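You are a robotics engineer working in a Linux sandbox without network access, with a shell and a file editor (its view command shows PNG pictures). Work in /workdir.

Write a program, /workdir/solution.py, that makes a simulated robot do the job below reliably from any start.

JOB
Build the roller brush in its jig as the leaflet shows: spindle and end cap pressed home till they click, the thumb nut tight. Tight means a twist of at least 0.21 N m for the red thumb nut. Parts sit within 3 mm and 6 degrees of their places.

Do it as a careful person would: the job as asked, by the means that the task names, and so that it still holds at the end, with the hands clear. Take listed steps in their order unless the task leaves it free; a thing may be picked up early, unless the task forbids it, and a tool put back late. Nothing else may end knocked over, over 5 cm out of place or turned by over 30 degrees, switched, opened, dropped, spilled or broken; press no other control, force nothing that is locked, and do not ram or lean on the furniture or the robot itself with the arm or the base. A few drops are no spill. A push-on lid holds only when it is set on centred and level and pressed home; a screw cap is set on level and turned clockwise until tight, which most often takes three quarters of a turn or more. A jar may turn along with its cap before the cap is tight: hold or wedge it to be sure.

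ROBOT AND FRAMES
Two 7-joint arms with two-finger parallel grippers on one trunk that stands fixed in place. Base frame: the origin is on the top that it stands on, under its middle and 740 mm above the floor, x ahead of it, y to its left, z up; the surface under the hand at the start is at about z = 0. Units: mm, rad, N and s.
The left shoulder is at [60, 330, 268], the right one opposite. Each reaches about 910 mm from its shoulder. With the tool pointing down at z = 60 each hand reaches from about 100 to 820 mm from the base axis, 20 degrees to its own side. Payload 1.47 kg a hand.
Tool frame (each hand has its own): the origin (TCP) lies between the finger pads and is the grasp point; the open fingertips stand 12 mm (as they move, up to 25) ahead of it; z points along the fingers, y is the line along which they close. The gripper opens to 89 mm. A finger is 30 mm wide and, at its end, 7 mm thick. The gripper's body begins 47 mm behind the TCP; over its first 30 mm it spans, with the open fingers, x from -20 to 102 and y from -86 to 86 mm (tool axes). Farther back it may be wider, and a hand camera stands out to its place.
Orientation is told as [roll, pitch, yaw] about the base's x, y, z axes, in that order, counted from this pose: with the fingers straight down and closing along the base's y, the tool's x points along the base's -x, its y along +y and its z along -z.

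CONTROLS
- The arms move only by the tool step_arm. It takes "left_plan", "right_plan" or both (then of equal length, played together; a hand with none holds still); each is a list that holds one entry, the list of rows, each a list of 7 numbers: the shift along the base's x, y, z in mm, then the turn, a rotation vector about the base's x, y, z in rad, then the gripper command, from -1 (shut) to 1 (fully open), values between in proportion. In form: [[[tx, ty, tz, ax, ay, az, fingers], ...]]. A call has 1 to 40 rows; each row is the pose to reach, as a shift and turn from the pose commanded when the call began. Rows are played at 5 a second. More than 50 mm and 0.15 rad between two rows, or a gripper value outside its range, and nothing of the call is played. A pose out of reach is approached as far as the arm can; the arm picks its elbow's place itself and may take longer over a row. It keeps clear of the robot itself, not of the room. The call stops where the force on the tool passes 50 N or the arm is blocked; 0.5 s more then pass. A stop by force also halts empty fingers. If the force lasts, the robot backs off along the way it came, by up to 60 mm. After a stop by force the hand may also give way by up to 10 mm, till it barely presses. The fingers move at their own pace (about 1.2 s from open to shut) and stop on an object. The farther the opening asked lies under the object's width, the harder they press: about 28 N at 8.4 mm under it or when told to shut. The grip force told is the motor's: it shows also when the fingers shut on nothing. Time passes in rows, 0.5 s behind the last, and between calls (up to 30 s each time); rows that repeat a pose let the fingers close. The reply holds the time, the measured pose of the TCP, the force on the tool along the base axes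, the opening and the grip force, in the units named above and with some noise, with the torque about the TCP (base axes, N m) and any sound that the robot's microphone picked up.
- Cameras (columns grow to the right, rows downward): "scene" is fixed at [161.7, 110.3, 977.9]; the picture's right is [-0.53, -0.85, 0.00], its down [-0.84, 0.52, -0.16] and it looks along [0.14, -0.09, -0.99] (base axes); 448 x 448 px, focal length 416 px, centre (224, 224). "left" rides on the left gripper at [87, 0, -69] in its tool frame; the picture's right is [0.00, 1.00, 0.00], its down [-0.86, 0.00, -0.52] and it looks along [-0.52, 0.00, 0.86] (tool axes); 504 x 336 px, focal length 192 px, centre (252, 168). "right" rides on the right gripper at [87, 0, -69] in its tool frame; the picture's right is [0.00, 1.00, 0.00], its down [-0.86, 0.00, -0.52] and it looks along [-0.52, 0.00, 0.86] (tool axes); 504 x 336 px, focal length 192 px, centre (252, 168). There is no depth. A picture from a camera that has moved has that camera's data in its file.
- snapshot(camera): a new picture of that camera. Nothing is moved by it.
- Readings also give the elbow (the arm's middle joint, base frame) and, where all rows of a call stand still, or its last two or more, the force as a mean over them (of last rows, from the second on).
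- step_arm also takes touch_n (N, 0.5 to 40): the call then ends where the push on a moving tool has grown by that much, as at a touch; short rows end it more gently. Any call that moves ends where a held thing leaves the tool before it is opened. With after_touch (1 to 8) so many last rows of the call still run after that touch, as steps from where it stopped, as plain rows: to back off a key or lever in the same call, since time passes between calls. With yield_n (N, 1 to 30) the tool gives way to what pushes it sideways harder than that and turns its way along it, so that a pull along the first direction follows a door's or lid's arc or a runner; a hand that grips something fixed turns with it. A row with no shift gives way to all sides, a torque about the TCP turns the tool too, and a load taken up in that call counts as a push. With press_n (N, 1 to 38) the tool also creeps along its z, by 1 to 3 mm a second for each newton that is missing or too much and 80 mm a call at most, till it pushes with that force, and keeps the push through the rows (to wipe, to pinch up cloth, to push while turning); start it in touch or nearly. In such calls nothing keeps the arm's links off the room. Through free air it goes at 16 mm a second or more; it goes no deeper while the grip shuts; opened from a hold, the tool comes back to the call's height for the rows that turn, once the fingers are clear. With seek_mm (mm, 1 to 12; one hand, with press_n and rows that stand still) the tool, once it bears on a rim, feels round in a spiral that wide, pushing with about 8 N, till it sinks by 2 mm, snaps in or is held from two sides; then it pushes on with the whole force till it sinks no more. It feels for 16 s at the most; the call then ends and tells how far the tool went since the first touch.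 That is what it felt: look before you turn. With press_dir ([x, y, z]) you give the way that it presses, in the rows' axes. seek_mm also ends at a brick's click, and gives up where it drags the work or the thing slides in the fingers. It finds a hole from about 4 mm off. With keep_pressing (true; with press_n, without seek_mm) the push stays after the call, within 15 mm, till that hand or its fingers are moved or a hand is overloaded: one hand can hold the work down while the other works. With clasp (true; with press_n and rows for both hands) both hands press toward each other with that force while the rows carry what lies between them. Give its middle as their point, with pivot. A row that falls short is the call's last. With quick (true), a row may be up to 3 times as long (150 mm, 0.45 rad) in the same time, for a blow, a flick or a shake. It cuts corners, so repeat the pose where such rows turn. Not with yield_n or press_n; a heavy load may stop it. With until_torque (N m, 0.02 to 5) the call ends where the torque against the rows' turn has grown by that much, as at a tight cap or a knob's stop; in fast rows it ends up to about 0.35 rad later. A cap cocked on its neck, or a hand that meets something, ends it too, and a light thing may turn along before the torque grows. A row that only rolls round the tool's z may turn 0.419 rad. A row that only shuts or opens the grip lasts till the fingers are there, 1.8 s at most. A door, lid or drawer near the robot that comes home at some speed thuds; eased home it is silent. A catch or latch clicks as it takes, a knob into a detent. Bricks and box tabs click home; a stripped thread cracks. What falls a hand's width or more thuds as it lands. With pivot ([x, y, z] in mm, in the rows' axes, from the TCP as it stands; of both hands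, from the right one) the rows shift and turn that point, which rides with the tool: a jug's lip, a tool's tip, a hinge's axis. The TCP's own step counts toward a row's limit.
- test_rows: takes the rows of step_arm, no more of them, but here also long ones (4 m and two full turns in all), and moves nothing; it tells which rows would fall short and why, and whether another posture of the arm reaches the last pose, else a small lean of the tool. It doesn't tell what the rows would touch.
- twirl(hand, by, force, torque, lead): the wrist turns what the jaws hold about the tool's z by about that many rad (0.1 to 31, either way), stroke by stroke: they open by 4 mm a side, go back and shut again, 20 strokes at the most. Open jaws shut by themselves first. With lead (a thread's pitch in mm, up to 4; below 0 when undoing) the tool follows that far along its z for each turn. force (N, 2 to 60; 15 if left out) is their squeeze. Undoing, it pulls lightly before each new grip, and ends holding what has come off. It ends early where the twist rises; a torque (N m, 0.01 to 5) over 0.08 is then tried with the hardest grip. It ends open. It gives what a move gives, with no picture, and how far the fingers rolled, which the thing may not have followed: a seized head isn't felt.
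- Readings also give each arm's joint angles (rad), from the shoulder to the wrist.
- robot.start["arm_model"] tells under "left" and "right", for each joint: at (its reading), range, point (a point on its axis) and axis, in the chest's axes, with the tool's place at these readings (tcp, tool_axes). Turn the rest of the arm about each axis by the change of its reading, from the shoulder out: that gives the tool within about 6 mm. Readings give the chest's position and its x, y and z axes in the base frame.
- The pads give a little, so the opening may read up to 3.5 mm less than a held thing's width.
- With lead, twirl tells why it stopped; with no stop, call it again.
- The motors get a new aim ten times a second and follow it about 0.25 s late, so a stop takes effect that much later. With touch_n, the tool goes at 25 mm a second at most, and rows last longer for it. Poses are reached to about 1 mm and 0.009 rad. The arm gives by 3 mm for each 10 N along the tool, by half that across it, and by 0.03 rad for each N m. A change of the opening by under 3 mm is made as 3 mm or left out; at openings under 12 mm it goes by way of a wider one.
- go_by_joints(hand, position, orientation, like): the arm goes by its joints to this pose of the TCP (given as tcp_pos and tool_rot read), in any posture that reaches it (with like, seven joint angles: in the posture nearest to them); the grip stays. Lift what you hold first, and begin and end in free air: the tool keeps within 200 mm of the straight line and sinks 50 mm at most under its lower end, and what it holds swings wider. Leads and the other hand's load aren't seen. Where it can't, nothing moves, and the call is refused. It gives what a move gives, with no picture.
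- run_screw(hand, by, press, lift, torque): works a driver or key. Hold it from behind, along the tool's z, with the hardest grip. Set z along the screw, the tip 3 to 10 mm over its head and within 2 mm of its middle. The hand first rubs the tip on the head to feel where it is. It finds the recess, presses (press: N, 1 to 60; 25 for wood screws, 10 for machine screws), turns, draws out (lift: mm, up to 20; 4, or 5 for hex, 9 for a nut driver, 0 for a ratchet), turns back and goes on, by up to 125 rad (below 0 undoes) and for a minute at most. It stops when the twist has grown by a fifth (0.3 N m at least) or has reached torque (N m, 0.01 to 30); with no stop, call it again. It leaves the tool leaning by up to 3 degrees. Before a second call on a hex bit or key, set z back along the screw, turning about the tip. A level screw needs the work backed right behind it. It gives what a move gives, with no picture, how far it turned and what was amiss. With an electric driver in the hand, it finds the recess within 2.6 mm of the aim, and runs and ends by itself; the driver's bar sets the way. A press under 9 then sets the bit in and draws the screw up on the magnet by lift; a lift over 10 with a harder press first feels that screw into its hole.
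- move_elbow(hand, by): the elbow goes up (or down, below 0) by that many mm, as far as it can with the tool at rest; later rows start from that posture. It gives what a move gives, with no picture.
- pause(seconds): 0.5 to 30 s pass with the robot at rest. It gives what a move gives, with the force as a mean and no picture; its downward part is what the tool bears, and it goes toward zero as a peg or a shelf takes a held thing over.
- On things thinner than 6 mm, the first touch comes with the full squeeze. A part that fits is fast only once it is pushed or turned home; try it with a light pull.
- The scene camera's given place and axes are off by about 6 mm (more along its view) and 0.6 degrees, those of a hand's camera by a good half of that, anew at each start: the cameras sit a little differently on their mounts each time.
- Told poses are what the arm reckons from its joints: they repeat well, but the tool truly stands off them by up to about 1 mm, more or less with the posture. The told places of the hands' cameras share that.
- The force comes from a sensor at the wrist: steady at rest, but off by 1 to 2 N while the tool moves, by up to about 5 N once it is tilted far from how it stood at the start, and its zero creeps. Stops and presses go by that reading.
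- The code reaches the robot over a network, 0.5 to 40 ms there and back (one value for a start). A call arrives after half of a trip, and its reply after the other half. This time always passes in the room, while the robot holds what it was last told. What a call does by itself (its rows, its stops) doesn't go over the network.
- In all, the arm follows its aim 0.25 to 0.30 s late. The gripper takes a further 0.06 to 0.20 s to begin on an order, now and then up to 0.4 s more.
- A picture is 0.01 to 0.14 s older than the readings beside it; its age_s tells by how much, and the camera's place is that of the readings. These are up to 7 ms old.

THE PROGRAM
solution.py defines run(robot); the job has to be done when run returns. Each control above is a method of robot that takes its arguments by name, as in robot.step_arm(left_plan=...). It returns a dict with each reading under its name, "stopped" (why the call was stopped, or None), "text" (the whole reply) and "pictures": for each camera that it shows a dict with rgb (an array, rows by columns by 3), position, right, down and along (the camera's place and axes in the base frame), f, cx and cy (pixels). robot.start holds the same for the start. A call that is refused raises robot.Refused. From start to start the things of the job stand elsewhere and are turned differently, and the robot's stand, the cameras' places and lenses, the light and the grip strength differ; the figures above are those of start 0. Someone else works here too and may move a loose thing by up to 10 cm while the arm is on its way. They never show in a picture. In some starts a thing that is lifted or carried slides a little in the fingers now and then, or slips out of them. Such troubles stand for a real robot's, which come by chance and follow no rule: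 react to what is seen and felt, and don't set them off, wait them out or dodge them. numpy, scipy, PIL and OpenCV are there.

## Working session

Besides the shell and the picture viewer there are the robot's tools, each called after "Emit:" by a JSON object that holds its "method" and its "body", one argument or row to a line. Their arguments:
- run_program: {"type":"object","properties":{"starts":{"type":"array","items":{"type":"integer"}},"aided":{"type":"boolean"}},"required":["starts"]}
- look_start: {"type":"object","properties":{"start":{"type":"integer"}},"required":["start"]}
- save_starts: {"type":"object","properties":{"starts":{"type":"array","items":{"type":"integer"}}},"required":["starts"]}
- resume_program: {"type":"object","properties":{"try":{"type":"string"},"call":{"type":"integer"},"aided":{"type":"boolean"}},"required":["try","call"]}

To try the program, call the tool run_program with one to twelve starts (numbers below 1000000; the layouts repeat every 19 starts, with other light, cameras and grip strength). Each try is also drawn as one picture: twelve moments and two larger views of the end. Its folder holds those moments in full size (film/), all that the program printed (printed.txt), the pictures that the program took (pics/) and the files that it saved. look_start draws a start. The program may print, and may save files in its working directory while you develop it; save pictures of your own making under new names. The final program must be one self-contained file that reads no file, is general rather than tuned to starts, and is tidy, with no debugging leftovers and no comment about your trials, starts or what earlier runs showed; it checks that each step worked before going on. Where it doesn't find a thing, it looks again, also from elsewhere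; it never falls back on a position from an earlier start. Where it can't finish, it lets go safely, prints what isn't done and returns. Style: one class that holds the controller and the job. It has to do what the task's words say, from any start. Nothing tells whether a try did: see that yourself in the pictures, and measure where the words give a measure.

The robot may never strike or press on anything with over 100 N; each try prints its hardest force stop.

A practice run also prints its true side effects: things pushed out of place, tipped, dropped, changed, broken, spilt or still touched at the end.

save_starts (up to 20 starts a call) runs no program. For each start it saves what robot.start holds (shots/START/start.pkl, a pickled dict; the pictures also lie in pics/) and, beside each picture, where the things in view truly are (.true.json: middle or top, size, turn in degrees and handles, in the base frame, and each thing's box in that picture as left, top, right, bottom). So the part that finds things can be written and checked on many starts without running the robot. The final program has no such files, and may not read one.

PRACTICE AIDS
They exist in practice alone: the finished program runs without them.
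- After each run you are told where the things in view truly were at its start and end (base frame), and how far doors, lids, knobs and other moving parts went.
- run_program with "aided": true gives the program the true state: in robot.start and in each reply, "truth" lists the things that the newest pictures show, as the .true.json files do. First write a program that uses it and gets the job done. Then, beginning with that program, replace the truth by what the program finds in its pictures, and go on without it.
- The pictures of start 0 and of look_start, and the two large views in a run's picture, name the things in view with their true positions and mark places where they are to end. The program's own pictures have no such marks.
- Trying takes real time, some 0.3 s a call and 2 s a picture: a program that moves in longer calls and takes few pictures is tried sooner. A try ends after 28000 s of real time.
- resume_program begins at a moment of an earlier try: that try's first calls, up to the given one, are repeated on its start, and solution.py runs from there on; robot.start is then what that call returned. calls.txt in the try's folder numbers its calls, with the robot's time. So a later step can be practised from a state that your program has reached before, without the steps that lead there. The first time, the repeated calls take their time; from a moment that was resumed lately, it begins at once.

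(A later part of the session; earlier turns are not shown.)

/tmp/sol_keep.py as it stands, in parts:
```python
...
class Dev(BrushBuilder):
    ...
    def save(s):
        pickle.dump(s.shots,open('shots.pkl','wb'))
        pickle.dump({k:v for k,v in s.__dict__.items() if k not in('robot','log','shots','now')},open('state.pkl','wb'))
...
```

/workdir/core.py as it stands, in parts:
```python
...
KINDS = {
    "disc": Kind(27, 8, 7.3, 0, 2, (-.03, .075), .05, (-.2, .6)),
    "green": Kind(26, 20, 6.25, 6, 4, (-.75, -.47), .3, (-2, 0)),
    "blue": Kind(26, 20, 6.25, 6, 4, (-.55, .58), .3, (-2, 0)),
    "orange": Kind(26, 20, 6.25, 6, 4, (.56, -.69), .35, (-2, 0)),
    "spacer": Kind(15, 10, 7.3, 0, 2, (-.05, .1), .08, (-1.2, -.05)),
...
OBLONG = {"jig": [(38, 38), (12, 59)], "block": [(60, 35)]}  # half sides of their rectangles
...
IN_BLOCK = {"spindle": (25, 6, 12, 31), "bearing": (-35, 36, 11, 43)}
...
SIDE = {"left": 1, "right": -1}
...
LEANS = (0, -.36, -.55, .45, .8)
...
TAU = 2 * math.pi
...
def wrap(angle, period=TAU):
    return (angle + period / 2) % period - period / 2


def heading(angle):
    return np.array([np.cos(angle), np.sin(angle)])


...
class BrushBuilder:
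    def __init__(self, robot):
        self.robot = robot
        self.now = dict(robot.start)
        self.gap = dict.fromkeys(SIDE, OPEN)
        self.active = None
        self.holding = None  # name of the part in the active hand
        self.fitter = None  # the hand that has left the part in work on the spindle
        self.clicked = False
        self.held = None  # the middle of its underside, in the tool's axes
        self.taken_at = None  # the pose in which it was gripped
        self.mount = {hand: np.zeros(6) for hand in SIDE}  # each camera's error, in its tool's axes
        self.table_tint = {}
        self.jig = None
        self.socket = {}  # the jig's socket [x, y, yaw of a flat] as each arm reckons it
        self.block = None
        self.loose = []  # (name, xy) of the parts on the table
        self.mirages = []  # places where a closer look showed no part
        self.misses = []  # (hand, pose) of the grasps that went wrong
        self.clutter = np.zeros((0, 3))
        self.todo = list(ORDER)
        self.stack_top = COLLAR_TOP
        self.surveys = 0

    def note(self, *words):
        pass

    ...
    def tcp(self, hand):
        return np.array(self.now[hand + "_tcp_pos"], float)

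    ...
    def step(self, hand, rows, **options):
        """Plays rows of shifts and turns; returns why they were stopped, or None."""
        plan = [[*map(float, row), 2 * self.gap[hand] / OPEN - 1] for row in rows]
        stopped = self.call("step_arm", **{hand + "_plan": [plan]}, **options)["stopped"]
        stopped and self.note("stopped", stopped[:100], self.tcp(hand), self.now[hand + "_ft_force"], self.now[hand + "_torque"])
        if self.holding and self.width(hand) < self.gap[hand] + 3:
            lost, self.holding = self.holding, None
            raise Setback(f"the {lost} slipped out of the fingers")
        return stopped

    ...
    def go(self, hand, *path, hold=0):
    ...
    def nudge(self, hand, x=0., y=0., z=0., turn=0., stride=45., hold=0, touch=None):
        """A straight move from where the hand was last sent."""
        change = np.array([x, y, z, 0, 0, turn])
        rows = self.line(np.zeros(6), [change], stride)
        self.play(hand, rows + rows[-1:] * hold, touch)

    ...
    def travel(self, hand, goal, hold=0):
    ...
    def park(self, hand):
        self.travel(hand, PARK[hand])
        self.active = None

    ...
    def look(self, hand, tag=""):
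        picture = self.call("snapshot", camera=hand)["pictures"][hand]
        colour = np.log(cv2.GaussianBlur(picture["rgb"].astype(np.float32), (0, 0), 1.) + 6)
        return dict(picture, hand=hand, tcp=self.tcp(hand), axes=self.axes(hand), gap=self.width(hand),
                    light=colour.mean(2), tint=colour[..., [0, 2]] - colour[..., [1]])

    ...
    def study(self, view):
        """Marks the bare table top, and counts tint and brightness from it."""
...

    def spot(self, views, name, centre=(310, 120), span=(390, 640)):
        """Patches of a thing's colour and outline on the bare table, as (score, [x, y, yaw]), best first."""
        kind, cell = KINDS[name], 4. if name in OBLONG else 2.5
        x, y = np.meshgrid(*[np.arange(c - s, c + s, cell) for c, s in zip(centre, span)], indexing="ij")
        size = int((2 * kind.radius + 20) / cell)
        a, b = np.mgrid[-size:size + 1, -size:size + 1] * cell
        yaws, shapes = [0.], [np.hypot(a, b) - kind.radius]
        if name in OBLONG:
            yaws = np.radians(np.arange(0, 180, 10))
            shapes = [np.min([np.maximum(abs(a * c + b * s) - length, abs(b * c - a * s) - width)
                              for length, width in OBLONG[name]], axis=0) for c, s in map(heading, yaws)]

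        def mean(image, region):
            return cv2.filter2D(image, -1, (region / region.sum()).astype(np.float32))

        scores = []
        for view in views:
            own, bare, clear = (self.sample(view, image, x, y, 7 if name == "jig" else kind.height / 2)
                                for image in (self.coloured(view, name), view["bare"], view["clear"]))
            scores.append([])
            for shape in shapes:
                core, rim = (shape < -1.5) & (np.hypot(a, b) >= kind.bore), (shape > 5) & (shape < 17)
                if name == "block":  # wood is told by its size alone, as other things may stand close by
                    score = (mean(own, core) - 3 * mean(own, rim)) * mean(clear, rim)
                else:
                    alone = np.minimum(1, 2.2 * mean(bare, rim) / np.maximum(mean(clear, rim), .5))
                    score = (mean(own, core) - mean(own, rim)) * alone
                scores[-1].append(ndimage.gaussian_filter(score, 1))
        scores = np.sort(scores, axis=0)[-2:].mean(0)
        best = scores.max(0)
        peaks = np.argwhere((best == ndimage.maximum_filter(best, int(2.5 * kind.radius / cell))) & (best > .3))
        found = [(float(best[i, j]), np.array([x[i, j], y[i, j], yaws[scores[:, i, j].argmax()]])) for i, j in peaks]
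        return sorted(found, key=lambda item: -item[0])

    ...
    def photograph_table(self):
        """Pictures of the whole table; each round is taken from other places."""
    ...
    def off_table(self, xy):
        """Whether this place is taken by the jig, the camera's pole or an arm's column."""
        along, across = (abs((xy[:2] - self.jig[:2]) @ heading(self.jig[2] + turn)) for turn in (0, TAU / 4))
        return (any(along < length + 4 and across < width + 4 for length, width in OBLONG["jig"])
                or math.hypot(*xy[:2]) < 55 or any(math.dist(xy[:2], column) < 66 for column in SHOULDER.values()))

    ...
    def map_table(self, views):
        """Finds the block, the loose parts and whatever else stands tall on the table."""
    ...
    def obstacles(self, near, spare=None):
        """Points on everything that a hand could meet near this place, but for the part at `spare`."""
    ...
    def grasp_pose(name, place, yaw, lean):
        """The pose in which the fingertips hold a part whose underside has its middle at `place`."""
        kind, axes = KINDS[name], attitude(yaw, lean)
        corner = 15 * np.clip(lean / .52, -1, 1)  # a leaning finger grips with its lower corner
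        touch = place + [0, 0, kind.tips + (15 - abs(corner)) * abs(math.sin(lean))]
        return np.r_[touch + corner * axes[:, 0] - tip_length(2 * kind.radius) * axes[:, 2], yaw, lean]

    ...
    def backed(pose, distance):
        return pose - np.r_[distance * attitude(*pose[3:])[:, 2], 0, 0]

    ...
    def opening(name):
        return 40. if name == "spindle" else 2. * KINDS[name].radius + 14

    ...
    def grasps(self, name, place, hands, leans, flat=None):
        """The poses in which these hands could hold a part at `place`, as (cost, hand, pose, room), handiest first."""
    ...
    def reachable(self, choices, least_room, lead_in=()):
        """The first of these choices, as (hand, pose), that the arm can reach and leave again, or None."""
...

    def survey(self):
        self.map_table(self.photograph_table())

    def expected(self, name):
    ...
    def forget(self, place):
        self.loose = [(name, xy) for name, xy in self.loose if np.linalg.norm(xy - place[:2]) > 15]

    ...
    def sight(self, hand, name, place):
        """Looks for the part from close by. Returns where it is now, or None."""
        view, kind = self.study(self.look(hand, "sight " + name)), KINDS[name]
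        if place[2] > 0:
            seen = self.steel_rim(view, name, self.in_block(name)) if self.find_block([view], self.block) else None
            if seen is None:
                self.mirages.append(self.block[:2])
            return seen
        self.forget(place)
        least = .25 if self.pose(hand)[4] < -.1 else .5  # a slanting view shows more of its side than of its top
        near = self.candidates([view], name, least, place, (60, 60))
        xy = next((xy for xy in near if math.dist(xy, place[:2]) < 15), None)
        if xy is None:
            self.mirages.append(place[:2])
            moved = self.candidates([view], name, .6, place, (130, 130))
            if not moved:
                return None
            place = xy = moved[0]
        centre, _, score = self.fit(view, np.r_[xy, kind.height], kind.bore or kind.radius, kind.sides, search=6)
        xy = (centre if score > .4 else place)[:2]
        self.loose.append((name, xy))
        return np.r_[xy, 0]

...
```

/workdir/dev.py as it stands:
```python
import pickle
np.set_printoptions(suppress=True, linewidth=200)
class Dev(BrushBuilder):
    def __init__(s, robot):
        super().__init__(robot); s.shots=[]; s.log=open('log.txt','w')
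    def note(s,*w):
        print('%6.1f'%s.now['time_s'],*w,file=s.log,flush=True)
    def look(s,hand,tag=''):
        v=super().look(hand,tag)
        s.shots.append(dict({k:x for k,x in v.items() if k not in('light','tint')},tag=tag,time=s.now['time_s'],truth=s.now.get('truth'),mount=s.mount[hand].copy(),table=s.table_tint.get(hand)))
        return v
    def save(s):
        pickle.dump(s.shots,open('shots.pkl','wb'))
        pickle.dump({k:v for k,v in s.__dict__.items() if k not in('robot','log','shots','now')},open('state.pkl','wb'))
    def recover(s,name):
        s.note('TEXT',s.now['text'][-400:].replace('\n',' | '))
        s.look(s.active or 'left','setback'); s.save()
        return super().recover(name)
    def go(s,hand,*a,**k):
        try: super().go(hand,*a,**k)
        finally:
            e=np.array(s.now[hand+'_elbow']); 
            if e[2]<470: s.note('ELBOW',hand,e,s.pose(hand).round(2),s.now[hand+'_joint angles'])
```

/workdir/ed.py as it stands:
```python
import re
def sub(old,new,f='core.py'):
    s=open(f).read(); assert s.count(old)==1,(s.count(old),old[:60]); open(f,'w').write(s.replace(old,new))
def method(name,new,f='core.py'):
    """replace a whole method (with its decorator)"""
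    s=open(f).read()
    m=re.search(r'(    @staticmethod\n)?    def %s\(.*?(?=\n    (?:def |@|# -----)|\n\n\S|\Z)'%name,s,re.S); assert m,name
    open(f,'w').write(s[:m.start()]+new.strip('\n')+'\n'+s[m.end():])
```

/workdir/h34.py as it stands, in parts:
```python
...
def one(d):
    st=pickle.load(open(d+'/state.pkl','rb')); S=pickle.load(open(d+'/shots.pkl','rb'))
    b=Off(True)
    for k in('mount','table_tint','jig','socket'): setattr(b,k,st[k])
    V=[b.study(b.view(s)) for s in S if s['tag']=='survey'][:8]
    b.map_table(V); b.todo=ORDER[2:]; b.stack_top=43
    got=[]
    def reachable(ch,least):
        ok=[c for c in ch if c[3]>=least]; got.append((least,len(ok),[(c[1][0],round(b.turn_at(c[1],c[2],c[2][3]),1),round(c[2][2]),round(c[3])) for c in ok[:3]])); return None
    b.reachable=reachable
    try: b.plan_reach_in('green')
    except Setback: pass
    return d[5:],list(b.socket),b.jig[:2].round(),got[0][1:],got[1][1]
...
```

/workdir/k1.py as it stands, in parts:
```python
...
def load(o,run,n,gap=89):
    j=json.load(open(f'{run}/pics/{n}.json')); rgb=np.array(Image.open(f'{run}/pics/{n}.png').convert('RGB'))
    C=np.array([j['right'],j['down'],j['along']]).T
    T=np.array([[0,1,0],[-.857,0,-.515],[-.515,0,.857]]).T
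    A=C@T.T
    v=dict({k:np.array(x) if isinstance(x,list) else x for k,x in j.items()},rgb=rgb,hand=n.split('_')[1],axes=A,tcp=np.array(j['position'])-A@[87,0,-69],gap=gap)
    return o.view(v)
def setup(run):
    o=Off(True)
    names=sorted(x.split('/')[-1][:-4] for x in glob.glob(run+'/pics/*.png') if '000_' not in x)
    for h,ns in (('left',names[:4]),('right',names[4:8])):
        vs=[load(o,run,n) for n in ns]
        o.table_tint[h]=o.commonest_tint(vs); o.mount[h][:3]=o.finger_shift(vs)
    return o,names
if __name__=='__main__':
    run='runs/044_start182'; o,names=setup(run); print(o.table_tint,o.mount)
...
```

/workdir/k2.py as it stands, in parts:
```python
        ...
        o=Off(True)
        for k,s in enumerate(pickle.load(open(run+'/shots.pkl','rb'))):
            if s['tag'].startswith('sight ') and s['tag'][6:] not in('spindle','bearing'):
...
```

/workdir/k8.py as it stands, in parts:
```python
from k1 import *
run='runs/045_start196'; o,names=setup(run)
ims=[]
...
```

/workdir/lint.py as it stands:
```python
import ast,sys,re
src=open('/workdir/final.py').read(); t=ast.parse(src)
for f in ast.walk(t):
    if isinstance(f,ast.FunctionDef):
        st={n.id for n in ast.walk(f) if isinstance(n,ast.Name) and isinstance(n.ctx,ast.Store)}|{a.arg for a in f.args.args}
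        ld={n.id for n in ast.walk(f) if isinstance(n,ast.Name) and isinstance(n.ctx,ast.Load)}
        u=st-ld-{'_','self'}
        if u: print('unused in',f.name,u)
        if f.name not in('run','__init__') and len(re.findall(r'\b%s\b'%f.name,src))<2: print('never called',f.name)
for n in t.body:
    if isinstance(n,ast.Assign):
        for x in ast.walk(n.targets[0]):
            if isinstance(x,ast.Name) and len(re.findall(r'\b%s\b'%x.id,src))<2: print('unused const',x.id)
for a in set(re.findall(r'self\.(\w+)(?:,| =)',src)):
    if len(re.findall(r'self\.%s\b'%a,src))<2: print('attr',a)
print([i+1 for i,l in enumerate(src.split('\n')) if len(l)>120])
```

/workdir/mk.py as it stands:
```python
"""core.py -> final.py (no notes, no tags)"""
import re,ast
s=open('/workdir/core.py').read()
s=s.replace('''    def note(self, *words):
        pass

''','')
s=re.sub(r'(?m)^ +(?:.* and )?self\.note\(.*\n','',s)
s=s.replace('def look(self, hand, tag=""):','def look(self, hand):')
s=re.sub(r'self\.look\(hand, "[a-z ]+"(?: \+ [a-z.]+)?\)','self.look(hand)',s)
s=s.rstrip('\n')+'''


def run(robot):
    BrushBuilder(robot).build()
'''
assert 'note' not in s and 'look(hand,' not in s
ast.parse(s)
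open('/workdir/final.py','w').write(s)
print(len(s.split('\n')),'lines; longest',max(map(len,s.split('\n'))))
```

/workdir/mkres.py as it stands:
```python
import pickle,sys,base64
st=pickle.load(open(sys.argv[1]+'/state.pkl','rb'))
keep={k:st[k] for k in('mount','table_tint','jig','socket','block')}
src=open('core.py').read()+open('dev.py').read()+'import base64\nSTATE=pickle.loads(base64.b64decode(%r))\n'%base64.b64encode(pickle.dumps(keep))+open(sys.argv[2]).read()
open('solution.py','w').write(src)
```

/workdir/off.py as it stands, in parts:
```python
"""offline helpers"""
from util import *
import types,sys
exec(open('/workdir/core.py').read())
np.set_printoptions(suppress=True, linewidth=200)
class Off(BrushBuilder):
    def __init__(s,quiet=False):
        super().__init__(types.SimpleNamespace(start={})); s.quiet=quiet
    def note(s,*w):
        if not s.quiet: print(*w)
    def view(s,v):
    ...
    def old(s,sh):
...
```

```bash
cd /workdir && python3 - <<'E'
from ed import *
sub('''    def spot(self, views, name, centre=(310, 120), span=(390, 640)):
        """Patches of a thing's colour and outline on the bare table, as (score, [x, y, yaw]), best first."""
        kind, cell = KINDS[name], 4. if name in OBLONG else 2.5
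''','''    def spot(self, views, name, centre=(310, 120), span=(390, 640), on_rim=False):
        """Patches of a thing's colour and outline on the bare table, as (score, [x, y, yaw]), best first."""
        kind, cell = KINDS[name], 4. if name in OBLONG else 2.5
        rectangles = [(kind.radius, kind.height / 2)] if on_rim else OBLONG.get(name)
        level = kind.radius if on_rim else 7 if name == "jig" else kind.height / 2
''')
sub('''        if name in OBLONG:
            yaws =''','''        if rectangles:
            yaws =''')
sub('for length, width in OBLONG[name]], axis=0) for c','for length, width in rectangles], axis=0) for c')
sub('x, y, 7 if name == "jig" else kind.height / 2)','x, y, level)')
E
cat > k9.py <<'E'
from k1 import *
import time
def rep(o,views,name,true):
    t=time.time(); W=o.spot(views,name,on_rim=True); t=time.time()-t; F=o.spot(views,name)
    def flat(p): return max([s for s,q in F if math.dist(p[:2],q[:2])<KINDS[name].radius+10],default=0)
    print(name,'%.1fs'%t,[('*' if true and math.dist(p[:2],true)<25 else '')+'%.2f/%.2f(%d,%d,%d)'%(s,flat(p),p[0],p[1],math.degrees(p[2])) for s,p in W if not o.off_table(p)][:7])
if __name__=='__main__':
  for st,items in ((3,[('spacer',(225,26)),('cap',None),('nut',None),('disc',None)]),(6,[('green',(321,-3)),('blue',(336,241)),('spacer',None),('orange',None)])):
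    run=f'runs/052_start{st}'; S=pickle.load(open(run+'/shots.pkl','rb')); o=Off(True); o.__dict__.update(pickle.load(open(run+'/state.pkl','rb')))
    for k in range(4):
        views=[o.study(o.view(s)) for s in S[8*k:8*k+8]]
        for name,true in items:
            if true or k==0: rep(o,views,name,true)
  run='runs/045_start196'; o,names=setup(run); o.jig=np.array([360,110,0.])
  ns=[n for n in names if int(n[:3])>378 and load(o,run,n)['tcp'][2]>300]
  for k in range(5): rep(o,[o.study(load(o,run,n)) for n in ns[8*k:8*k+8]],'spacer',(372,-191))
E
python3 k9.py
```

```text
spacer 6.3s ['*0.87/0.85(225,30,0)', '0.86/0.95(435,130,0)', '0.86/0.90(282,55,90)', '0.84/0.94(332,315,90)', '0.83/0.42(577,350,90)', '0.79/0.87(417,197,90)', '0.69/0.48(465,-405,90)']
cap 5.6s ['0.95/0.94(282,52,90)', '0.64/0.67(390,-362,40)', '0.58/0.49(227,20,0)', '0.55/0.39(355,-372,10)', '0.53/0.47(415,180,59)', '0.48/0.43(337,302,100)', '0.42/0.00(447,-372,0)']
nut 5.8s ['0.80/0.83(340,-52,0)', '0.38/0.00(265,-280,0)', '0.36/0.00(242,-235,0)', '0.31/0.00(250,-300,0)']
disc 5.3s ['0.68/0.00(342,112,150)', '0.63/0.95(502,82,119)', '0.61/0.53(567,5,90)', '0.60/0.95(105,195,29)', '0.54/0.00(-42,95,90)', '0.54/0.31(567,235,100)', '0.52/0.00(567,360,90)']
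spacer 5.7s ['*0.90/0.80(225,27,160)', '0.87/0.91(280,55,90)', '0.86/0.95(435,140,90)', '0.84/0.94(335,315,130)', '0.82/0.91(417,190,0)', '0.60/0.48(455,-380,0)', '0.59/0.31(337,-460,90)']
spacer 5.9s ['*0.90/0.83(225,27,0)', '0.87/0.89(280,55,90)', '0.84/0.94(332,317,90)', '0.84/0.95(432,140,110)', '0.81/0.89(415,190,0)', '0.64/0.52(385,607,0)', '0.59/0.46(460,-382,0)']
spacer 5.9s ['*0.90/0.74(225,27,0)', '0.88/0.91(282,55,59)', '0.85/0.94(335,317,90)', '0.84/0.95(440,130,50)', '0.81/0.92(417,190,0)', '0.72/0.35(-55,-232,90)', '0.72/0.32(577,347,90)']
green 5.6s ['*0.87/0.71(320,-2,140)', '0.77/0.95(420,295,90)']
blue 5.7s ['*0.94/0.75(335,242,130)', '0.78/0.96(330,335,90)']
spacer 5.8s ['0.87/0.90(482,82,130)', '0.84/0.94(172,-25,50)', '0.84/0.90(252,-185,90)', '0.83/0.94(335,-112,0)', '0.83/0.92(415,57,50)', '0.73/0.37(542,237,90)', '0.60/0.32(565,285,170)']
orange 5.6s ['0.79/0.89(252,350,0)']
green 5.6s ['*0.87/0.79(320,-2,150)', '0.76/0.95(425,290,90)']
blue 5.5s ['*0.88/0.55(335,240,140)', '0.76/0.95(332,325,0)', '0.30/0.00(322,-360,110)']
green 5.6s ['*0.88/0.82(320,-2,160)', '0.76/0.94(417,275,0)']
blue 5.6s ['*0.89/0.67(335,242,140)', '0.75/0.95(330,330,90)']
green 5.5s ['*0.89/0.75(320,-2,140)', '0.77/0.94(422,292,90)']
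blue 5.1s ['*0.93/0.59(335,240,130)', '0.77/0.96(332,327,0)']
spacer 5.6s ['0.85/0.85(485,80,140)', '*0.78/0.48(375,-192,90)', '0.74/0.38(545,237,90)', '0.56/0.41(352,-425,0)', '0.49/0.39(377,557,0)', '0.49/0.41(37,560,0)', '0.49/0.38(400,-410,140)']
spacer 6.1s ['0.85/0.90(485,80,90)', '*0.84/0.38(372,-192,80)', '0.72/0.38(567,285,0)', '0.72/0.43(-52,-220,90)', '0.71/0.37(545,237,90)', '0.64/0.44(462,-437,110)', '0.62/0.00(-55,275,90)']
spacer 5.7s ['0.86/0.87(485,80,0)', '*0.82/0.42(375,-192,70)', '0.73/0.35(545,237,90)', '0.71/0.41(567,285,170)', '0.58/0.00(347,-315,170)', '0.47/0.00(-55,-72,90)', '0.47/0.38(350,-425,0)']
spacer 6.0s ['0.86/0.88(485,80,140)', '*0.77/0.39(375,-192,90)', '0.69/0.39(545,237,90)', '0.62/0.48(462,-435,100)', '0.58/0.44(437,557,0)', '0.56/0.55(162,560,0)', '0.56/0.33(467,-477,90)']
spacer 5.8s ['0.84/0.87(485,80,130)', '*0.78/0.48(375,-192,80)', '0.75/0.37(545,237,100)', '0.54/0.38(352,-425,0)', '0.49/0.40(472,-445,90)', '0.48/0.00(340,-520,90)', '0.47/0.00(-55,452,90)']
```

```bash
cd /workdir && python3 - <<'E'
from ed import *
sub('''                    score = (mean(own, core) - mean(own, rim)) * alone''','''                    score = (mean(own, core) - (3 if on_rim else 1) * mean(own, rim)) * alone''')
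E
python3 k9.py; cat > k10.py <<'E'
from k1 import *
run='runs/045_start196'; o,names=setup(run); o.jig=np.array([360,110,0.])
for n in ['376_left','402_left','405_left','459_left','509_left','532_right','557_left','591_left']:
    v=o.study(load(o,run,n,44)); z=v['axes'][:,2]; p=v['tcp']+114*z
    print(n,p.round(),[(round(s,2),q[:2].round()) for s,q in o.spot([v],'spacer',p,(60,60))],'|',[(round(s,2),q.round(1)) for s,q in o.spot([v],'spacer',p,(60,60),True)])
E
python3 k10.py
```

```text
spacer 4.5s ['*0.86/0.85(225,27,0)', '0.81/0.42(577,350,90)', '0.71/0.95(435,130,0)', '0.70/0.90(280,55,90)', '0.63/0.94(335,317,90)', '0.47/0.87(420,195,90)', '0.44/0.00(407,265,150)']
cap 4.3s ['0.90/0.94(282,52,80)', '0.58/0.49(227,20,0)', '0.52/0.47(415,180,59)', '0.47/0.43(337,302,100)', '0.36/0.39(352,-372,10)', '0.36/0.32(432,147,110)', '0.35/0.67(395,-362,110)']
nut 4.3s ['0.75/0.83(340,-52,0)']
disc 4.0s ['0.43/0.00(-42,95,90)', '0.42/0.00(-45,135,90)', '0.39/0.00(340,-265,0)', '0.38/0.95(135,180,80)', '0.38/0.00(-42,-72,90)', '0.37/0.00(545,-120,150)', '0.36/0.00(-42,-245,90)']
spacer 4.2s ['*0.86/0.80(225,27,0)', '0.74/0.91(280,55,140)', '0.66/0.94(332,310,90)', '0.62/0.95(435,135,0)', '0.53/0.00(260,-520,0)', '0.52/0.91(417,190,0)', '0.48/0.37(590,-382,150)']
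spacer 4.3s ['*0.88/0.83(225,27,0)', '0.72/0.89(280,55,90)', '0.62/0.94(332,317,0)', '0.60/0.95(435,137,0)', '0.50/0.89(412,180,160)', '0.38/0.00(570,270,90)', '0.34/0.00(425,275,20)']
spacer 4.3s ['*0.88/0.74(225,27,0)', '0.74/0.91(282,55,59)', '0.72/0.32(577,347,90)', '0.63/0.94(335,307,0)', '0.62/0.95(435,137,0)', '0.50/0.00(315,-285,90)', '0.49/0.92(422,195,90)']
green 4.0s ['*0.79/0.71(320,-2,150)', '0.44/0.95(422,287,0)']
blue 5.0s ['*0.91/0.75(335,242,130)', '0.43/0.96(330,335,90)']
spacer 6.3s ['0.73/0.90(482,80,0)', '0.72/0.37(542,237,90)', '0.69/0.90(252,-190,90)', '0.67/0.94(175,-15,90)', '0.63/0.94(335,-107,0)', '0.58/0.92(415,57,40)', '0.44/0.00(337,215,160)']
orange 5.6s ['0.59/0.89(252,350,0)']
green 5.4s ['*0.85/0.79(320,-2,160)', '0.44/0.95(422,290,0)']
blue 5.6s ['*0.86/0.55(335,240,140)', '0.71/0.95(315,315,90)']
green 5.3s ['*0.87/0.82(320,-2,160)', '0.59/0.94(417,275,0)']
blue 5.4s ['*0.86/0.67(335,242,140)', '0.43/0.95(330,330,90)']
green 5.5s ['*0.81/0.75(320,-2,140)', '0.44/0.94(425,287,90)']
blue 5.3s ['*0.89/0.59(335,240,130)', '0.43/0.96(332,327,0)']
spacer 5.6s ['*0.76/0.48(372,-192,80)', '0.71/0.38(545,237,90)', '0.69/0.85(485,80,90)', '0.43/0.00(575,285,0)', '0.41/0.00(545,160,90)', '0.38/0.00(347,-315,0)']
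spacer 5.7s ['*0.83/0.38(372,-192,80)', '0.73/0.90(487,77,0)', '0.69/0.37(545,237,90)', '0.58/0.38(567,285,0)', '0.47/0.00(317,-330,90)', '0.41/0.00(547,157,100)', '0.38/0.33(567,-5,90)']
spacer 5.8s ['*0.80/0.42(375,-192,90)', '0.71/0.35(545,237,90)', '0.71/0.87(485,80,0)', '0.47/0.00(347,-315,0)', '0.47/0.41(567,285,170)', '0.38/0.00(545,157,100)', '0.34/0.34(567,-2,90)']
spacer 5.9s ['*0.76/0.39(375,-192,90)', '0.72/0.88(482,80,0)', '0.67/0.39(545,237,90)', '0.43/0.00(580,285,0)', '0.41/0.00(317,-335,90)', '0.39/0.00(362,-327,100)', '0.39/0.00(547,155,100)']
spacer 5.7s ['*0.78/0.48(375,-192,80)', '0.72/0.37(545,237,100)', '0.70/0.87(485,80,90)', '0.40/0.00(575,285,0)', '0.38/0.00(547,157,100)', '0.33/0.00(350,-315,0)', '0.32/0.00(372,252,59)']
376_left [146. 573.  14.] [] | []
402_left [ 40. 573.  14.] [(0.35, array([ 70., 568.]))] | []
405_left [-62. 516.  11.] [(0.56, array([-22., 573.])), (0.56, array([-20., 573.])), (0.56, array([-17., 573.])), (0.56, array([-15., 573.])), (0.56, array([-12., 573.])), (0.56, array([-10., 573.])), (0.56, array([ -7., 573.])), (0.56, array([ -5., 573.]))] | []
459_left [589. 285.  13.] [] | []
509_left [320. 574.  10.] [] | []
532_right [ 355. -432.   13.] [(0.32, array([ 350., -429.]))] | []
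557_left [555. 239.  10.] [(0.31, array([552., 242.]))] | [(0.34, array([544.9, 239.1,   1.6]))]
591_left [438. 575.   9.] [(0.3, array([378., 570.]))] | []
```

```bash
cd /workdir && python3 - <<'E'
from ed import *
sub('least = .25 if self.pose','least = .4 if self.pose')
sub('''        self.misses = []  #''','''        self.dropped = set()  # names of the parts that have slipped out of the fingers
        self.misses = []  #''')
sub('''            lost, self.holding = self.holding, None
''','''            lost, self.holding = self.holding, None
            self.dropped.add(lost)
''')
sub('''    @staticmethod
    def open_table(view):''','''    def standing(self, views, name, *region):
        """Where these pictures show a part of this kind on its rim, as [x, y, yaw of its faces], likeliest first."""
        flat, found = self.spot(views, name, *region), []
        for score, place in self.spot(views, name, *region, on_rim=True):
            rivals = [other for other, xy in flat if math.dist(place[:2], xy[:2]) < KINDS[name].radius + 10]
            if score > max([.55, *rivals]) and not self.off_table(place):
                found.append(place)
        return found

    @staticmethod
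    def open_table(view):''')
sub('''    def survey(self):
        self.map_table(self.photograph_table())
''','''    def tip_over(self, name, place):
        """Sweeps a fingertip across the top of a part on its rim, so that it falls flat; tells whether it did so."""
        kind = KINDS[name]
        self.forget(place)
        choices = self.grasps(name, np.r_[place[:2], 2 * kind.radius - kind.tips - 9], SIDE, LEANS)
        plan = self.reachable([choice for choice in choices if abs(wrap(choice[2][3] - place[2], math.pi)) < .2], -15)
        self.note("tip over", name, place, plan)
        if plan is None:
            return False
        hand, pose = plan
        self.gap[hand] = self.opening(name)
        self.travel(hand, self.backed(pose, 90), hold=1)
        seen = self.standing([self.study(self.look(hand, "rim " + name))], name, place, (50, 50))
        if not seen or math.dist(seen[0][:2], place[:2]) > 20:
            return False
        pose[:2] += seen[0][:2] - place[:2]
        sweep, around = heading(pose[3] + TAU / 4), self.obstacles(place)[:, :2] - seen[0][:2]
        sweep = max(sweep, -sweep, key=lambda way: np.linalg.norm(around - 2 * kind.radius * way, axis=1).min())
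        self.nudge(hand, *(pose[:3] - self.tcp(hand)), touch=4)
        self.nudge(hand, *sweep * (self.gap[hand] / 2 + .6 * kind.radius), stride=4, touch=4)
        self.note("swept", seen[0], sweep, self.tcp(hand), self.now["stopped"])
        self.go(hand, self.backed(self.pose(hand), 90))
        return True

    def survey(self):
        """Maps the table anew; a dropped part that has come to stand on its rim is laid flat."""
        views = self.photograph_table()
        self.map_table(views)
        for name in self.dropped.intersection(self.todo).difference(IN_BLOCK):
            if any(self.tip_over(name, place) for place in self.standing(views, name)[:2]):
                self.map_table(self.photograph_table())
''')
E
python3 mk.py && python3 lint.py
cat > t8.py <<'E'
def run(robot):
    b=Dev(robot); b.__dict__.update(STATE); b.dropped={'green','blue','spacer'}
    try:
        b.survey(); b.park(b.active); print(b.loose)
    finally: b.save(); print(open('log.txt').read()[-2500:])
E
python3 mkres.py runs/052_start6 t8.py; tail -1 runs/052_start6/calls.txt runs/052_start3/calls.txt 2>/dev/null || (tail -n1 runs/052_start6/calls.txt; tail -n1 runs/052_start3/calls.txt)
```

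```text
1166 lines; longest 120
[]
173 234.3 s step_arm
178 254.5 s step_arm
```

Emit:
{"method": "resume_program", "body": {
  "try": "052_start6",
  "call": 173,
  "aided": true
}}

```text
start 6: the program ran to its end; ended at 374 s after 77 calls; force stops 0; side effects: none; picture: runs/053_start6/film.png
truly, at the start (base frame, mm): guard disc middle [453.0, 391.0, 4.0], turned -74.0 degrees; green bristle ring middle [317.0, -4.0, 10.0], turned -34.0 degrees; brush spacer middle [416.0, 58.0, 5.0], turned 162.0 degrees; blue bristle ring middle [331.0, 327.0, 10.0], turned -3.0 degrees; brush spacer middle [335.0, -111.0, 5.0], turned -5.0 degrees; orange fin ring middle [253.0, 344.0, 10.0], turned -83.0 degrees; brush spacer middle [251.0, -194.0, 5.0], turned 163.0 degrees; blue bristle ring middle [334.0, 243.0, 10.0], turned 4.0 degrees; brush spacer middle [168.0, -19.0, 5.0], turned -120.0 degrees; green bristle ring middle [426.0, 287.0, 10.0], turned -34.0 degrees; guard disc middle [429.0, 154.0, 4.0], turned 54.0 degrees; ball bearing middle [478.0, -57.0, 40.0], turned -90.0 degrees; brush spindle middle [478.0, -117.0, 112.0], turned -90.0 degrees; red thumb nut middle [396.0, -47.0, 6.0], turned 85.0 degrees; black end cap middle [484.0, 78.0, 10.0], turned 34.0 degrees; dip tube middle [465.0, -250.0, 71.0], turned -90.0 degrees
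truly, at the end (base frame, mm): green bristle ring middle [297.0, -28.0, 10.0], turned -93.0 degrees; brush spacer middle [416.0, 58.0, 5.0], turned 162.0 degrees; brush spacer middle [335.0, -111.0, 5.0], turned -5.0 degrees; brush spacer middle [251.0, -194.0, 5.0], turned 163.0 degrees; blue bristle ring middle [321.0, 234.0, 27.0], turned -61.0 degrees; brush spacer middle [168.0, -19.0, 5.0], turned -120.0 degrees; green bristle ring middle [426.0, 287.0, 10.0], turned -34.0 degrees; guard disc middle [429.0, 154.0, 4.0], turned 54.0 degrees; ball bearing middle [478.0, -57.0, 40.0], turned -90.0 degrees; brush spindle middle [478.0, -117.0, 112.0], turned -90.0 degrees; red thumb nut middle [396.0, -47.0, 6.0], turned 85.0 degrees; black end cap middle [484.0, 78.0, 10.0], turned 34.0 degrees; blue bottle middle [340.0, -340.0, 61.0], turned -90.0 degrees; green bottle middle [420.0, -340.0, 61.0], turned -90.0 degrees; blue neck ring middle [255.0, -454.0, 5.0], turned -90.0 degrees; dip tube middle [408.0, -250.0, 71.0], turned -90.0 degrees
left [335.   240.    65.4    2.08   0.  ] turn 2.4 room 20.4 cost -3.0
 311.0 tip over blue [335.         240.           2.26892803] ('left', array([335.        , 240.        ,  65.4       ,   2.07810897,   0.        ]))
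 321.3 swept [335.         242.5          2.44346095] [-0.87405326 -0.48583011] [292.6 219.4  65.8] None
 326.7 ELBOW left [  6.  604.1 370.1] [304.7  445.2  340.1    1.     0.45] [-1.913, 1.33, 2.253, 2.009, -0.499, 2.098, -1.574]
 328.4 elbow raised left [-27.1, 378.2, 548.9] [304.9  444.7  339.8    1.     0.45]
 341.3 ELBOW right [  49.1 -582.1  425. ] [ 294.6  -365.3   340.2    -0.4     0.45] [-1.778, 1.122, 2.258, 2.072, -0.387, 2.093, -1.991]
 342.9 ELBOW right [ 171.1 -526.8  461.9] [ 464.7  -345.1   339.9    -0.4     0.35] [-1.279, 0.904, 1.878, 1.599, -0.576, 1.998, -2.135]
 344.8 ELBOW right [ 273.9 -395.   465. ] [ 475.5  -114.4   340.3     0.      0.35] [-0.532, 0.846, 1.642, 1.325, -0.571, 1.993, -2.15]
 346.5 spots green [(0.95, [298.0, -28.0]), (0.94, [425.0, 288.0])]
 346.5 spots blue [(0.95, [330.0, 328.0]), (0.53, [318.0, 232.0])]
 346.5 spots orange [(0.93, [255.0, 345.0])]
 346.5 spots nut [(0.83, [398.0, -45.0]), (0.33, [272.0, -342.0])]
 346.5 spots disc [(0.94, [450.0, 392.0]), (0.91, [428.0, 155.0]), (0.56, [580.0, -75.0]), (0.54, [572.0, 30.0]), (0.53, [568.0, 118.0])]
 346.5 spots cap [(0.93, [485.0, 78.0]), (0.59, [398.0, -415.0]), (0.41, [142.0, 565.0]), (0.39, [415.0, 50.0]), (0.39, [172.0, -25.0])]
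 346.5 spots spacer [(0.95, [168.0, -18.0]), (0.94, [335.0, -110.0]), (0.91, [418.0, 60.0]), (0.88, [252.0, -195.0]), (0.55, [140.0, 568.0])]
 346.5 map [480.         -92.           4.71238898] [('green', [298.0, -28.0]), ('green', [425.0, 288.0]), ('blue', [330.0, 328.0]), ('blue', [318.0, 232.0]), ('orange', [255.0, 345.0]), ('nut', [398.0, -45.0]), ('disc', [450.0, 392.0]), ('disc', [428.0, 155.0]), ('cap', [485.0, 78.0]), ('spacer', [168.0, -18.0]), ('spacer', [335.0, -110.0]), ('spacer', [418.0, 60.0]), ('spacer', [252.0, -195.0])]
 359.7 ELBOW right [ -34.  -579.2  400.1] [ 329.7 -499.9  339.8   -1.2    0. ] [-2.07, 1.234, 2.367, 2.124, -0.803, 1.983, -1.576]
 359.7 plan left [544.97 237.73  50.07   4.82  -0.55] turn 5.0 room 12.8 cost 8.8
 359.7 tip over spacer [545.         237.5          1.57079633] ('left', array([544.9747276 , 237.72563324,  50.06816903,   4.82393062,  -0.55      ]))
 373.8 ELBOW left [-75.  509.9 463.2] [329.9 499.4 340.    1.2  -0. ] [-2.379, 0.979, 2.375, 2.168, -0.63, 1.747, -1.806]
```

```bash
cd /workdir && python3 - <<'E'
from ed import *
method('tip_over','''
    def tip_over(self, name, place):
        """Sweeps a fingertip across the top of a part on its rim, so that it falls flat; tells whether it did so."""
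        kind = KINDS[name]
        height = 2 * kind.radius - kind.tips - 9
        self.forget(place)
        choices = self.grasps(name, np.r_[place[:2], height], SIDE, LEANS)
        plan = self.reachable([choice for choice in choices if abs(wrap(choice[2][3] - place[2], math.pi)) < .1], -15)
        self.note("tip over", name, place, plan)
        if plan is None:
            return False
        hand, pose = plan
        self.gap[hand] = self.opening(name)
        self.travel(hand, self.backed(pose, 90), hold=1)
        seen = self.standing([self.study(self.look(hand, "rim " + name))], name, place, (50, 50))
        if not seen or math.dist(seen[0][:2], place[:2]) > 20:
            return False
        xy, yaw = seen[0][:2], pose[3] + wrap(seen[0][2] - pose[3], math.pi)
        pose = self.grasp_pose(name, np.r_[xy, height], yaw, pose[4])
        sweep, around = heading(yaw + TAU / 4), self.obstacles(xy)[:, :2] - xy
        sweep = max(sweep, -sweep, key=lambda way: np.linalg.norm(around - 2 * kind.radius * way, axis=1).min())
        self.go(hand, self.backed(pose, 30))
        self.nudge(hand, *(pose[:3] - self.tcp(hand)), touch=4)
        self.nudge(hand, *sweep * (self.gap[hand] / 2 + kind.radius), touch=4)
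        self.note("swept", seen[0], sweep, self.tcp(hand), self.now["stopped"])
        self.go(hand, self.backed(self.pose(hand), 90))
        return True
''')
method('survey','''
    def survey(self):
        """Maps the table anew; a dropped part that has come to stand on its rim is laid flat."""
        names = sorted(self.dropped.intersection(self.todo).difference(IN_BLOCK))
        for _ in range(4):
            views = self.photograph_table()
            self.map_table(views)
            if not any(self.tip_over(name, place) for name in names for place in self.standing(views, name)[:2]):
                return
''')
E
python3 mk.py && python3 lint.py
sed -i "s/print(open('log.txt').read()\[-2500:\])/print(''.join(l for l in open('log.txt') if 'tip over' in l or 'swept' in l))/" t8.py
python3 mkres.py runs/052_start6 t8.py
```

```text
1170 lines; longest 120
[]
```

Emit:
{"method": "resume_program", "body": {
  "try": "052_start6",
  "call": 173,
  "aided": true
}}

```text
start 6: the program ran to its end; ended at 392 s after 80 calls; force stops 0; side effects: none; picture: runs/054_start6/film.png
truly, at the start (base frame, mm): guard disc middle [453.0, 391.0, 4.0], turned -74.0 degrees; green bristle ring middle [317.0, -4.0, 10.0], turned -34.0 degrees; brush spacer middle [416.0, 58.0, 5.0], turned 162.0 degrees; blue bristle ring middle [331.0, 327.0, 10.0], turned -3.0 degrees; brush spacer middle [335.0, -111.0, 5.0], turned -5.0 degrees; orange fin ring middle [253.0, 344.0, 10.0], turned -83.0 degrees; brush spacer middle [251.0, -194.0, 5.0], turned 163.0 degrees; blue bristle ring middle [334.0, 243.0, 10.0], turned 4.0 degrees; brush spacer middle [168.0, -19.0, 5.0], turned -120.0 degrees; green bristle ring middle [426.0, 287.0, 10.0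], turned -34.0 degrees; guard disc middle [429.0, 154.0, 4.0], turned 54.0 degrees; ball bearing middle [478.0, -57.0, 40.0], turned -90.0 degrees; brush spindle middle [478.0, -117.0, 112.0], turned -90.0 degrees; red thumb nut middle [396.0, -47.0, 6.0], turned 85.0 degrees; black end cap middle [484.0, 78.0, 10.0], turned 34.0 degrees; dip tube middle [465.0, -250.0, 71.0], turned -90.0 degrees
truly, at the end (base frame, mm): guard disc middle [453.0, 391.0, 4.0], turned -74.0 degrees; green bristle ring middle [301.0, -34.0, 10.0], turned -40.0 degrees; brush spacer middle [416.0, 58.0, 5.0], turned 162.0 degrees; blue bristle ring middle [331.0, 327.0, 10.0], turned -3.0 degrees; brush spacer middle [335.0, -111.0, 5.0], turned -5.0 degrees; orange fin ring middle [253.0, 344.0, 10.0], turned -83.0 degrees; brush spacer middle [251.0, -194.0, 5.0], turned 163.0 degrees; blue bristle ring middle [317.0, 218.0, 10.0], turned 10.0 degrees; brush spacer middle [168.0, -19.0, 5.0], turned -120.0 degrees; green bristle ring middle [426.0, 287.0, 10.0], turned -34.0 degrees; guard disc middle [429.0, 154.0, 4.0], turned 54.0 degrees; ball bearing middle [478.0, -57.0, 40.0], turned -90.0 degrees; brush spindle middle [478.0, -117.0, 112.0], turned -90.0 degrees; red thumb nut middle [396.0, -47.0, 6.0], turned 85.0 degrees; black end cap middle [484.0, 78.0, 10.0], turned 34.0 degrees; blue bottle middle [340.0, -340.0, 61.0], turned -90.0 degrees
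[('green', array([302.5, -35. ])), ('green', array([425. , 287.5])), ('blue', array([315. , 217.5])), ('blue', array([330. , 327.5])), ('orange', array([252.5, 345. ])), ('nut', array([397.5, -45. ])), ('disc', array([452.5, 395. ])), ('disc', array([427.5, 155. ])), ('cap', array([482.5,  80. ])), ('spacer', array([167.5, -17.5])), ('spacer', array([ 335., -110.])), ('spacer', array([417.5,  60. ])), ('spacer', array([ 252.5, -195. ]))]
 268.3 tip over blue [335.         240.           2.26892803] ('left', array([335.       , 240.       ,  65.4      ,   2.2526419,   0.       ]))
 276.9 swept [335.         242.5          2.44346095] [-0.64278761 -0.76604444] [296.3 197.2  65.1] None
 303.4 tip over green [322.5         -2.5          2.61799388] ('right', array([322.5      ,  -2.5      ,  65.4      ,  -0.4520724,   0.       ]))
 326.8 swept [322.5         -5.           2.61799388] [-0.5       -0.8660254] [292.8 -56.   64.7] None
 378.0 tip over spacer [542.5        237.5          1.57079633] ('left', array([542.51450836, 237.72658015,  50.06816903,   4.64844436,  -0.55      ]))
```

```bash
cd /workdir && python3 mk.py && python3 lint.py && cp final.py solution.py && wc -l solution.py && cp final.py old/final_055.py
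```

```text
1170 lines; longest 120
[]
1169 solution.py
```

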